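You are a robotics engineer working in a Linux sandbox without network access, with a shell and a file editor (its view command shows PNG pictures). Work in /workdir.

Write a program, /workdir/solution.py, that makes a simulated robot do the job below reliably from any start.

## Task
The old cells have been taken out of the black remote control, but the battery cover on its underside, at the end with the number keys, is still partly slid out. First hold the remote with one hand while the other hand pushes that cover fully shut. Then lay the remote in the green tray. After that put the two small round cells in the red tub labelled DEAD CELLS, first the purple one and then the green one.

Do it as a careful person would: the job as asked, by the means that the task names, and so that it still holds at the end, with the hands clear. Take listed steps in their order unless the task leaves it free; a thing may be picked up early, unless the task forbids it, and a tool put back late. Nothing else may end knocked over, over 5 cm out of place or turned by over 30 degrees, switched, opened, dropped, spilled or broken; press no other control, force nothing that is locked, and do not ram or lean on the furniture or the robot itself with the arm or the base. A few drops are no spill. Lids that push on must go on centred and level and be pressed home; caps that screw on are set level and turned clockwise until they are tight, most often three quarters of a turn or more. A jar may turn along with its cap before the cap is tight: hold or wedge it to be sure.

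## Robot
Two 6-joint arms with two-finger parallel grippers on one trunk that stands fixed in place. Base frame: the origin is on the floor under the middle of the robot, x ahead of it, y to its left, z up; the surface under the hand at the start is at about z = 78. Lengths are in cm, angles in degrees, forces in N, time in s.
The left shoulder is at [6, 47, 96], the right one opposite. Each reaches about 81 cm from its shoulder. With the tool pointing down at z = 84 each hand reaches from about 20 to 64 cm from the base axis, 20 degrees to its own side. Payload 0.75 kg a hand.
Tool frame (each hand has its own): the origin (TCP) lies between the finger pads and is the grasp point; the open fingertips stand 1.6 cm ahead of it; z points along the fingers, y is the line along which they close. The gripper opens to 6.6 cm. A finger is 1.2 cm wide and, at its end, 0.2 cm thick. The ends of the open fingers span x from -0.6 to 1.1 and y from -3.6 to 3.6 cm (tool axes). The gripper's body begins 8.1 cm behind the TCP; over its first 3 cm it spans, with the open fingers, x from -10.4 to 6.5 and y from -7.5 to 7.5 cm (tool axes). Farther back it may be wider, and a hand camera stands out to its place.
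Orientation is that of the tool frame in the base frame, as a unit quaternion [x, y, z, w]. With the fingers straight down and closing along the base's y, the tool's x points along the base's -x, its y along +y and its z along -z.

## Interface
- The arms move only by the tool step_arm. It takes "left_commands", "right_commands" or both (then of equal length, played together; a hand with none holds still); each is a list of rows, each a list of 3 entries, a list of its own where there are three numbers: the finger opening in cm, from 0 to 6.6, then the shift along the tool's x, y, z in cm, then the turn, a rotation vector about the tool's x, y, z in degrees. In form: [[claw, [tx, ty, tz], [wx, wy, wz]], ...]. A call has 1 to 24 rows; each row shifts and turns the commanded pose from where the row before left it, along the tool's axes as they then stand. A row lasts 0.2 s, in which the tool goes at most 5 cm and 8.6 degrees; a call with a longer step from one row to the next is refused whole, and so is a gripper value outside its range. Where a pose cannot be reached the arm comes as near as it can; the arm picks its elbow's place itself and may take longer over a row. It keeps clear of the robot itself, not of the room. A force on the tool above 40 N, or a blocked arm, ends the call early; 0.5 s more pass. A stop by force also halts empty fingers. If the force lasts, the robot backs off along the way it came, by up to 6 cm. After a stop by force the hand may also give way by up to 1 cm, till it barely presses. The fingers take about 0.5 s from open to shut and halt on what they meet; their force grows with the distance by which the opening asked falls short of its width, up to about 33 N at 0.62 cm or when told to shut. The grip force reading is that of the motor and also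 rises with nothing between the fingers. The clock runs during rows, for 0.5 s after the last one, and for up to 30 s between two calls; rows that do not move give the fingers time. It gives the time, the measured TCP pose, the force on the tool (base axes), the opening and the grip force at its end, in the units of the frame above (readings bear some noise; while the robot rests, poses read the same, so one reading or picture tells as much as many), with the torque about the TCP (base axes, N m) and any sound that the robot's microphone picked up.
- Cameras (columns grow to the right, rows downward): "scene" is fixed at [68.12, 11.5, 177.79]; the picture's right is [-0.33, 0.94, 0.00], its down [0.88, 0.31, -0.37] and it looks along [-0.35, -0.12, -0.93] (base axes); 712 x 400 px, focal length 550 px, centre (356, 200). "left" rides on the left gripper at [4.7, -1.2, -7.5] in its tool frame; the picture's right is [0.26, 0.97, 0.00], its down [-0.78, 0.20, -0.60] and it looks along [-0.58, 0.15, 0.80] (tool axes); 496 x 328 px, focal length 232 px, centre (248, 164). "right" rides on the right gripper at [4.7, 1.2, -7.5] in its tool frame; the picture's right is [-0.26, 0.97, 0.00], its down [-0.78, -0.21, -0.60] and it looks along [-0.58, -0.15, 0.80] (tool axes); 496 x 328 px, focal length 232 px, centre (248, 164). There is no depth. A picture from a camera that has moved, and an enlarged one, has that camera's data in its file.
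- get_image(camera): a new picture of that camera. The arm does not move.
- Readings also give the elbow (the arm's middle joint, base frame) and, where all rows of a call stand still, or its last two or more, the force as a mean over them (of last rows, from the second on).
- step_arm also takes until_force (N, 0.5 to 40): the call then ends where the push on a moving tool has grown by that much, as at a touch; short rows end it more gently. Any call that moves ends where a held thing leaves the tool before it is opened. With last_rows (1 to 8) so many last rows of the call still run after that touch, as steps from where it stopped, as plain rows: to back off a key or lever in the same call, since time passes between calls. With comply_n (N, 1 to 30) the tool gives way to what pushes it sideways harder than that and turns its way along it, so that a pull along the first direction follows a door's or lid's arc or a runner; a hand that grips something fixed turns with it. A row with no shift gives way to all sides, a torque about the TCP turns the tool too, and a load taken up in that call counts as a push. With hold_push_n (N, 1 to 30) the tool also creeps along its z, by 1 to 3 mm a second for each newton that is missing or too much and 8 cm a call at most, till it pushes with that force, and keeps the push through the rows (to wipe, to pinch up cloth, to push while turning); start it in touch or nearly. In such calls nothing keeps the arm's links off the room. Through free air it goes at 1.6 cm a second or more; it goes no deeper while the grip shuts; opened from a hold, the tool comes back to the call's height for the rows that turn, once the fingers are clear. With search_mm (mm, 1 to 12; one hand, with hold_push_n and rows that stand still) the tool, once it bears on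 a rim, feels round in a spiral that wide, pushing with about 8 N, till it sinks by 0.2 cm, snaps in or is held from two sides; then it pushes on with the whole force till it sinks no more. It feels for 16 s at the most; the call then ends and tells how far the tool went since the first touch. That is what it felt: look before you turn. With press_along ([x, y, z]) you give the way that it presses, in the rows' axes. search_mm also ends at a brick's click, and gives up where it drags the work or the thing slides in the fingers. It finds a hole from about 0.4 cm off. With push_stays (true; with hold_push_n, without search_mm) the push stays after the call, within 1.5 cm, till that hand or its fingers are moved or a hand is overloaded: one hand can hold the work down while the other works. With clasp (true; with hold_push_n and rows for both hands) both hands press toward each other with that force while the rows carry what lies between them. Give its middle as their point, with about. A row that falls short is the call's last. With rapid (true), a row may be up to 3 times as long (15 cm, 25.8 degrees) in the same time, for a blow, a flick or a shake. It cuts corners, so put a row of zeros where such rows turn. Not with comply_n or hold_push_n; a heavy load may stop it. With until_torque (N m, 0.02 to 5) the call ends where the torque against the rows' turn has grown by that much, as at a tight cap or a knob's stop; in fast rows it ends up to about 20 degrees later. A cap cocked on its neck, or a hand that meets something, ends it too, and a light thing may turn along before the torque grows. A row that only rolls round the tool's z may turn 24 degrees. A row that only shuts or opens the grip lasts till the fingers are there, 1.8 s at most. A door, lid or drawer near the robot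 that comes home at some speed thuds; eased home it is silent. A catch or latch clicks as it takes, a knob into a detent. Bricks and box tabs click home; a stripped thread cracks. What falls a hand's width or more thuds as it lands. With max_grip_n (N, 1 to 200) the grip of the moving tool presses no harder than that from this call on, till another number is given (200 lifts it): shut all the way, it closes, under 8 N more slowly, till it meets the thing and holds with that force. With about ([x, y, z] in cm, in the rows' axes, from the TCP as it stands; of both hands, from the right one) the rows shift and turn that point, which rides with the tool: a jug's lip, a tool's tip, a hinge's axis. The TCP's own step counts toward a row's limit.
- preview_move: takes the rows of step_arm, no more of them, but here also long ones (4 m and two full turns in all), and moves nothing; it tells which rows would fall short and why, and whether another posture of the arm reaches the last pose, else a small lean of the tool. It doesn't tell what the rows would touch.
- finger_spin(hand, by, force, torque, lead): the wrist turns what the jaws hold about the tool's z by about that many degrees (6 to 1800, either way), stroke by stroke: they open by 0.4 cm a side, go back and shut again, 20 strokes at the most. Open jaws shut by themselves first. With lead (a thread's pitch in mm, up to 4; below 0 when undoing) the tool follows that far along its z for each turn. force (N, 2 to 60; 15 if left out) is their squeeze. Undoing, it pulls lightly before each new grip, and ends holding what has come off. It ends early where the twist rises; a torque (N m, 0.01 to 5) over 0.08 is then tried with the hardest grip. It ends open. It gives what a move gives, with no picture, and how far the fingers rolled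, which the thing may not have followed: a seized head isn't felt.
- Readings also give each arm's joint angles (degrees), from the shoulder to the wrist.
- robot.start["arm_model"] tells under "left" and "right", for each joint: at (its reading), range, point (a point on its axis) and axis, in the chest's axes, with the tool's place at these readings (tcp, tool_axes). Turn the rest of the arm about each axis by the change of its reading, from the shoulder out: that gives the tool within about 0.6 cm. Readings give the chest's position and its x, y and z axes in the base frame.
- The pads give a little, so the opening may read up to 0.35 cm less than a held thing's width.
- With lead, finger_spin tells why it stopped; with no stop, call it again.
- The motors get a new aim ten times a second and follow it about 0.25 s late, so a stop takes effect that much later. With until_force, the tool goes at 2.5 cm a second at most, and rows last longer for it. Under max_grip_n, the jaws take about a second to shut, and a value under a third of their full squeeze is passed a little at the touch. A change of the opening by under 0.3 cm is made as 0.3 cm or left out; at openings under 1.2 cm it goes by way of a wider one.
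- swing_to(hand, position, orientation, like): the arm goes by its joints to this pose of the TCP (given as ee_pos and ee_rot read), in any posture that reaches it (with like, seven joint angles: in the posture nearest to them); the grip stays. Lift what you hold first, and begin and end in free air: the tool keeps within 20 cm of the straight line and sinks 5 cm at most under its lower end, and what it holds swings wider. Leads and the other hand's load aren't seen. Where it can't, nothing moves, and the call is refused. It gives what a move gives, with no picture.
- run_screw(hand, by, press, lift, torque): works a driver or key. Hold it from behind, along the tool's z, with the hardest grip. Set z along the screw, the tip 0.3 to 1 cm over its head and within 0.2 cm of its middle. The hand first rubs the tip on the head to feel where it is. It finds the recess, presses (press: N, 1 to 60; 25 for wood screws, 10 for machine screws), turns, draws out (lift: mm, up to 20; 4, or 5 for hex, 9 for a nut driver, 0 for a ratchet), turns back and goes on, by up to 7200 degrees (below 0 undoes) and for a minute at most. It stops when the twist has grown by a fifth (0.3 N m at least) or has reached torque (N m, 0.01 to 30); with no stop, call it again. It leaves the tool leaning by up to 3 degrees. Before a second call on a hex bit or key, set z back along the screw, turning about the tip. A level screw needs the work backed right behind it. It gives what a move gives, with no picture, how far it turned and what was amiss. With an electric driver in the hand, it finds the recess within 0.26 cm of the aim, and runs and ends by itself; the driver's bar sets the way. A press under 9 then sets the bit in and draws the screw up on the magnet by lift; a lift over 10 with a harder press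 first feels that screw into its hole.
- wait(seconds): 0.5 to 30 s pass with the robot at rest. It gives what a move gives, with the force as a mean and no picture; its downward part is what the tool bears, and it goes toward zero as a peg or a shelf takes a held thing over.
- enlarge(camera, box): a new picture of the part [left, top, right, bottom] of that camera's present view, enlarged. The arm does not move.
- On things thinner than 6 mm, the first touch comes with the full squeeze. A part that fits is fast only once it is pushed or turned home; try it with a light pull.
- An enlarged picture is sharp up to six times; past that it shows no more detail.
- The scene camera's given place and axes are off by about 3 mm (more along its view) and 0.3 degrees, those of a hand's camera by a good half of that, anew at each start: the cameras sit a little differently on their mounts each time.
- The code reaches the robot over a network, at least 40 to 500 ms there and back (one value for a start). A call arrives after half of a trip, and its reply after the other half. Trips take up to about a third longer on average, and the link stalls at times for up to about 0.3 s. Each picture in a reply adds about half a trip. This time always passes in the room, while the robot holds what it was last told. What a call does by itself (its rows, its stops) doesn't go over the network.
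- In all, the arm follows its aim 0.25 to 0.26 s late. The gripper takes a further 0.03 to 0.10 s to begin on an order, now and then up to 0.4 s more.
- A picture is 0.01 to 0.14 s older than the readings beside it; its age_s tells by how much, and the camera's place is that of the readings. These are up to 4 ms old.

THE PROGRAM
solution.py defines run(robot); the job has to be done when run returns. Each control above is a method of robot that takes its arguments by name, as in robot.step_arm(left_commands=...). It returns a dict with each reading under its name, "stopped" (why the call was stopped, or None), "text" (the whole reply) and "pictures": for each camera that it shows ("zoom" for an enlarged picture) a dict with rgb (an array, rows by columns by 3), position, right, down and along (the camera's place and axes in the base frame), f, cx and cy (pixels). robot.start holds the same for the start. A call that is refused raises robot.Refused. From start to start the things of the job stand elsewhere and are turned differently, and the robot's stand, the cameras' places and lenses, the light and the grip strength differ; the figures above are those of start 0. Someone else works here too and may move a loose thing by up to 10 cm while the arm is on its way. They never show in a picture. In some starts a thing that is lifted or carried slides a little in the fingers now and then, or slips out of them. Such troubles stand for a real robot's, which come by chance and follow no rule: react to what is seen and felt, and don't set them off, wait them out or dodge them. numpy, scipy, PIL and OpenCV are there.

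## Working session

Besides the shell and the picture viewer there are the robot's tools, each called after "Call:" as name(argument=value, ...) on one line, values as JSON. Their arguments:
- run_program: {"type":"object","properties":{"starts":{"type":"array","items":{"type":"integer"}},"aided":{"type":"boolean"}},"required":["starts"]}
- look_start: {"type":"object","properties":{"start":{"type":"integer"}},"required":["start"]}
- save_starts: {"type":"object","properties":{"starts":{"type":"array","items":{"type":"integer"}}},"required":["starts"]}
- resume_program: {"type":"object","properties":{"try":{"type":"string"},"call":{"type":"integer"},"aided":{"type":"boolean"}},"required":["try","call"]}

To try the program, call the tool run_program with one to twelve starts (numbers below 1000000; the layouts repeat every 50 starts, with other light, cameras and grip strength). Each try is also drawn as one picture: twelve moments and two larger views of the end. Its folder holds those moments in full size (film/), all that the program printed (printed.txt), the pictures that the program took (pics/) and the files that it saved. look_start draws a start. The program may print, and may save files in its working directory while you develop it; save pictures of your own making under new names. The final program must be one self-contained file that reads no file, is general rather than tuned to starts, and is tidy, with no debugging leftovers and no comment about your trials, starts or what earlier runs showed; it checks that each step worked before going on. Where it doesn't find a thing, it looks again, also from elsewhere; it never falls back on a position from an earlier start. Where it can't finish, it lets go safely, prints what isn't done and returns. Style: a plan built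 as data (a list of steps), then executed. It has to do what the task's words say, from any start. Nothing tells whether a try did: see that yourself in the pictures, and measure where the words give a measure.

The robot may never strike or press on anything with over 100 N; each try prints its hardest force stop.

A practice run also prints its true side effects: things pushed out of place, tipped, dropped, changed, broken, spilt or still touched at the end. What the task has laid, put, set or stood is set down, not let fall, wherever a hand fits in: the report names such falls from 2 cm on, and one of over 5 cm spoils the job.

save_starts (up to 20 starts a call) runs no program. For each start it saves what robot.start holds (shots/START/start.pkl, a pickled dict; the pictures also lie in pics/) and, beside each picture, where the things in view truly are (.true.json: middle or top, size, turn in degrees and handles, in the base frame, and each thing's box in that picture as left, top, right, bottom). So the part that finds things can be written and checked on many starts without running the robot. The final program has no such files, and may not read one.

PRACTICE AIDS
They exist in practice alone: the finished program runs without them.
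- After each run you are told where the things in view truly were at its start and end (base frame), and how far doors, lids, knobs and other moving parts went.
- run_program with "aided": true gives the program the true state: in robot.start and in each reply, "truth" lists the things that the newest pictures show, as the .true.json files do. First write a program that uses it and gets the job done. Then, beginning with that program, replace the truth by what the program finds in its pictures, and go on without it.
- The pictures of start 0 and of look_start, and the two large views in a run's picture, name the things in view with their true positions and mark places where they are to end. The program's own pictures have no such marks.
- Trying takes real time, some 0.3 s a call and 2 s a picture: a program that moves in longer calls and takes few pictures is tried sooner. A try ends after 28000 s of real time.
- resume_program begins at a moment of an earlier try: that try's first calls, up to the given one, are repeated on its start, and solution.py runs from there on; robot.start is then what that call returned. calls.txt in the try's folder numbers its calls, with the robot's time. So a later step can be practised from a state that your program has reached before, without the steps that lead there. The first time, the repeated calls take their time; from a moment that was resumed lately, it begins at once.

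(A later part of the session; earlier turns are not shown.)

View /workdir/view/tubs.png

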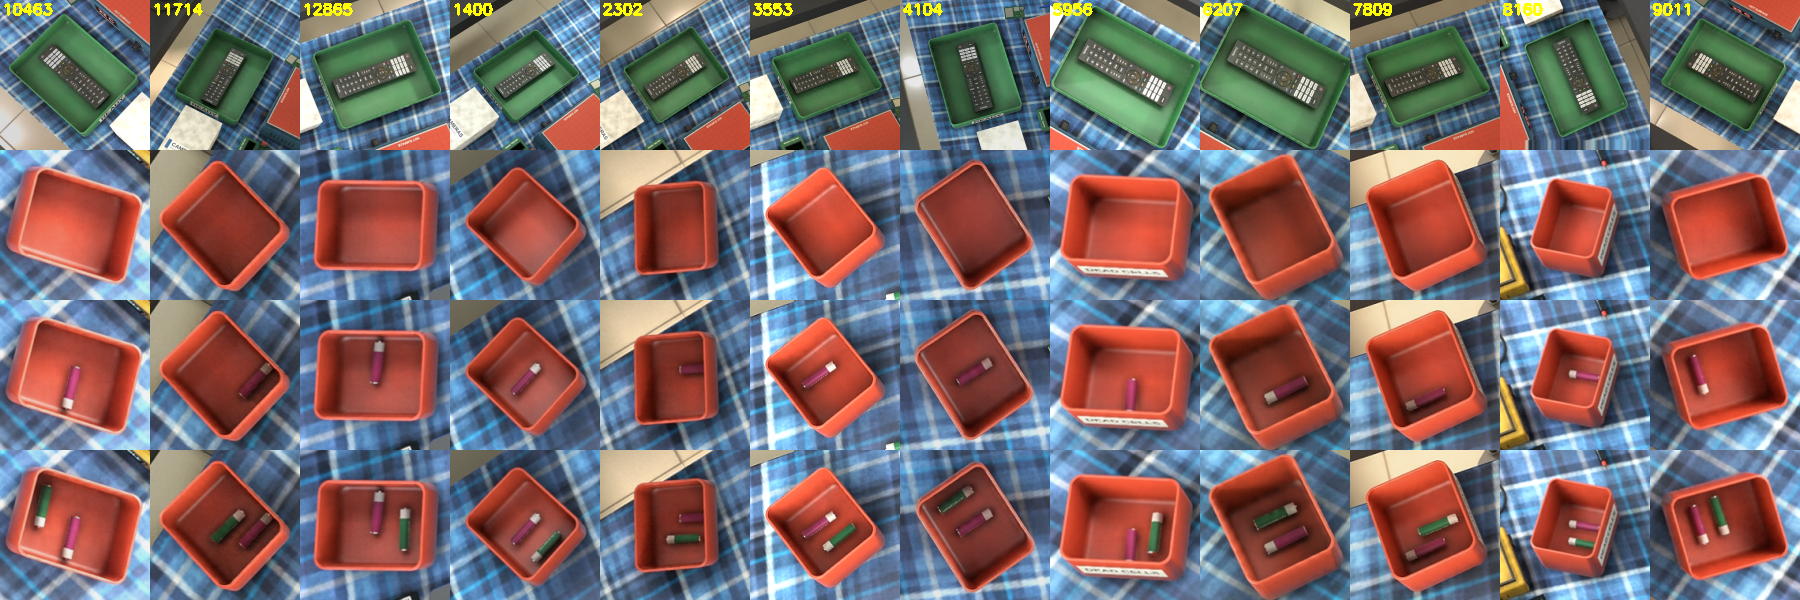

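View /workdir/runs/022_start10463/film.png

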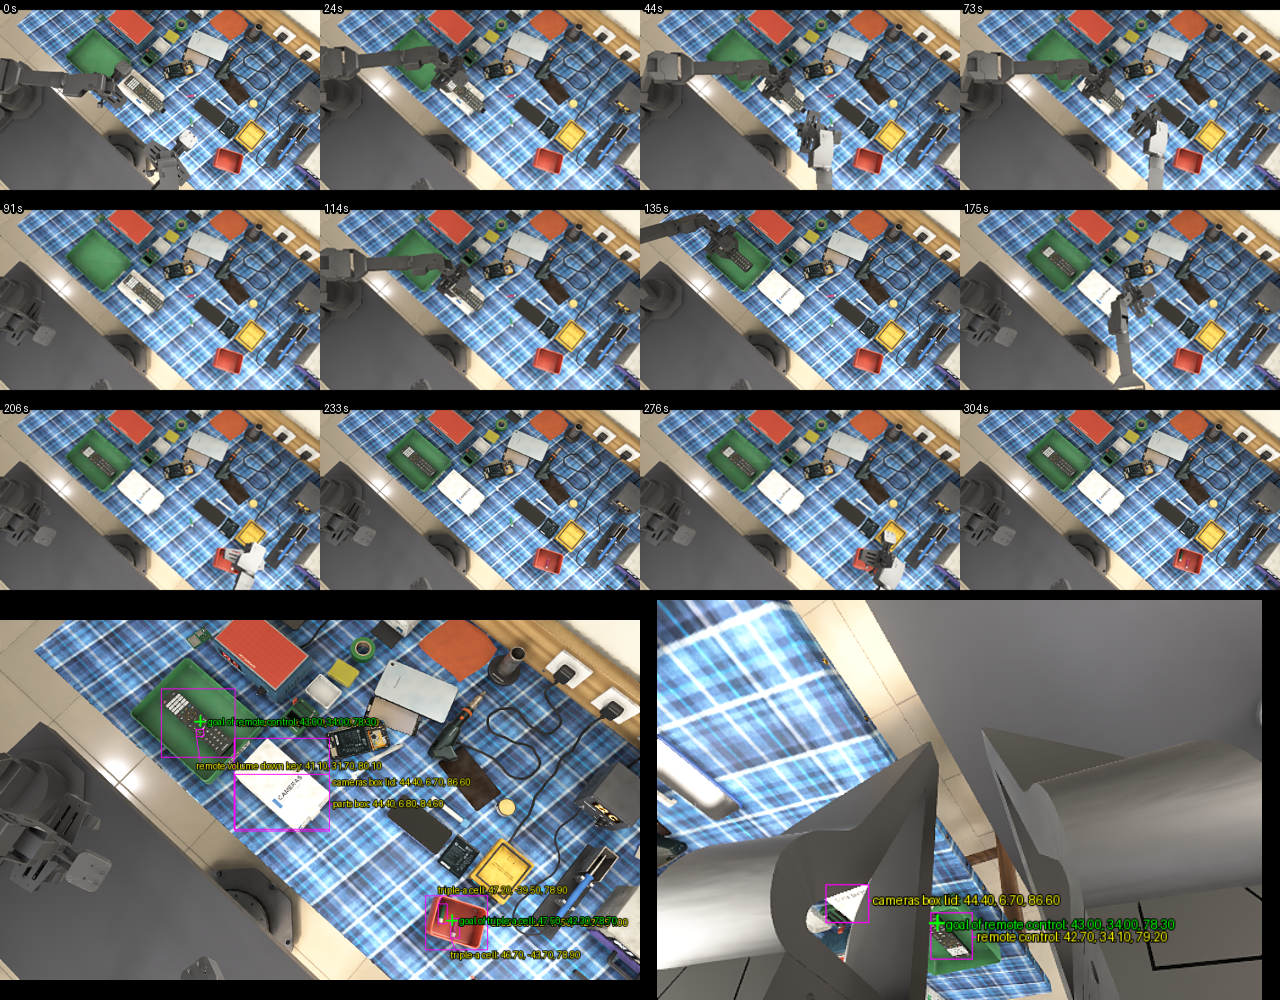

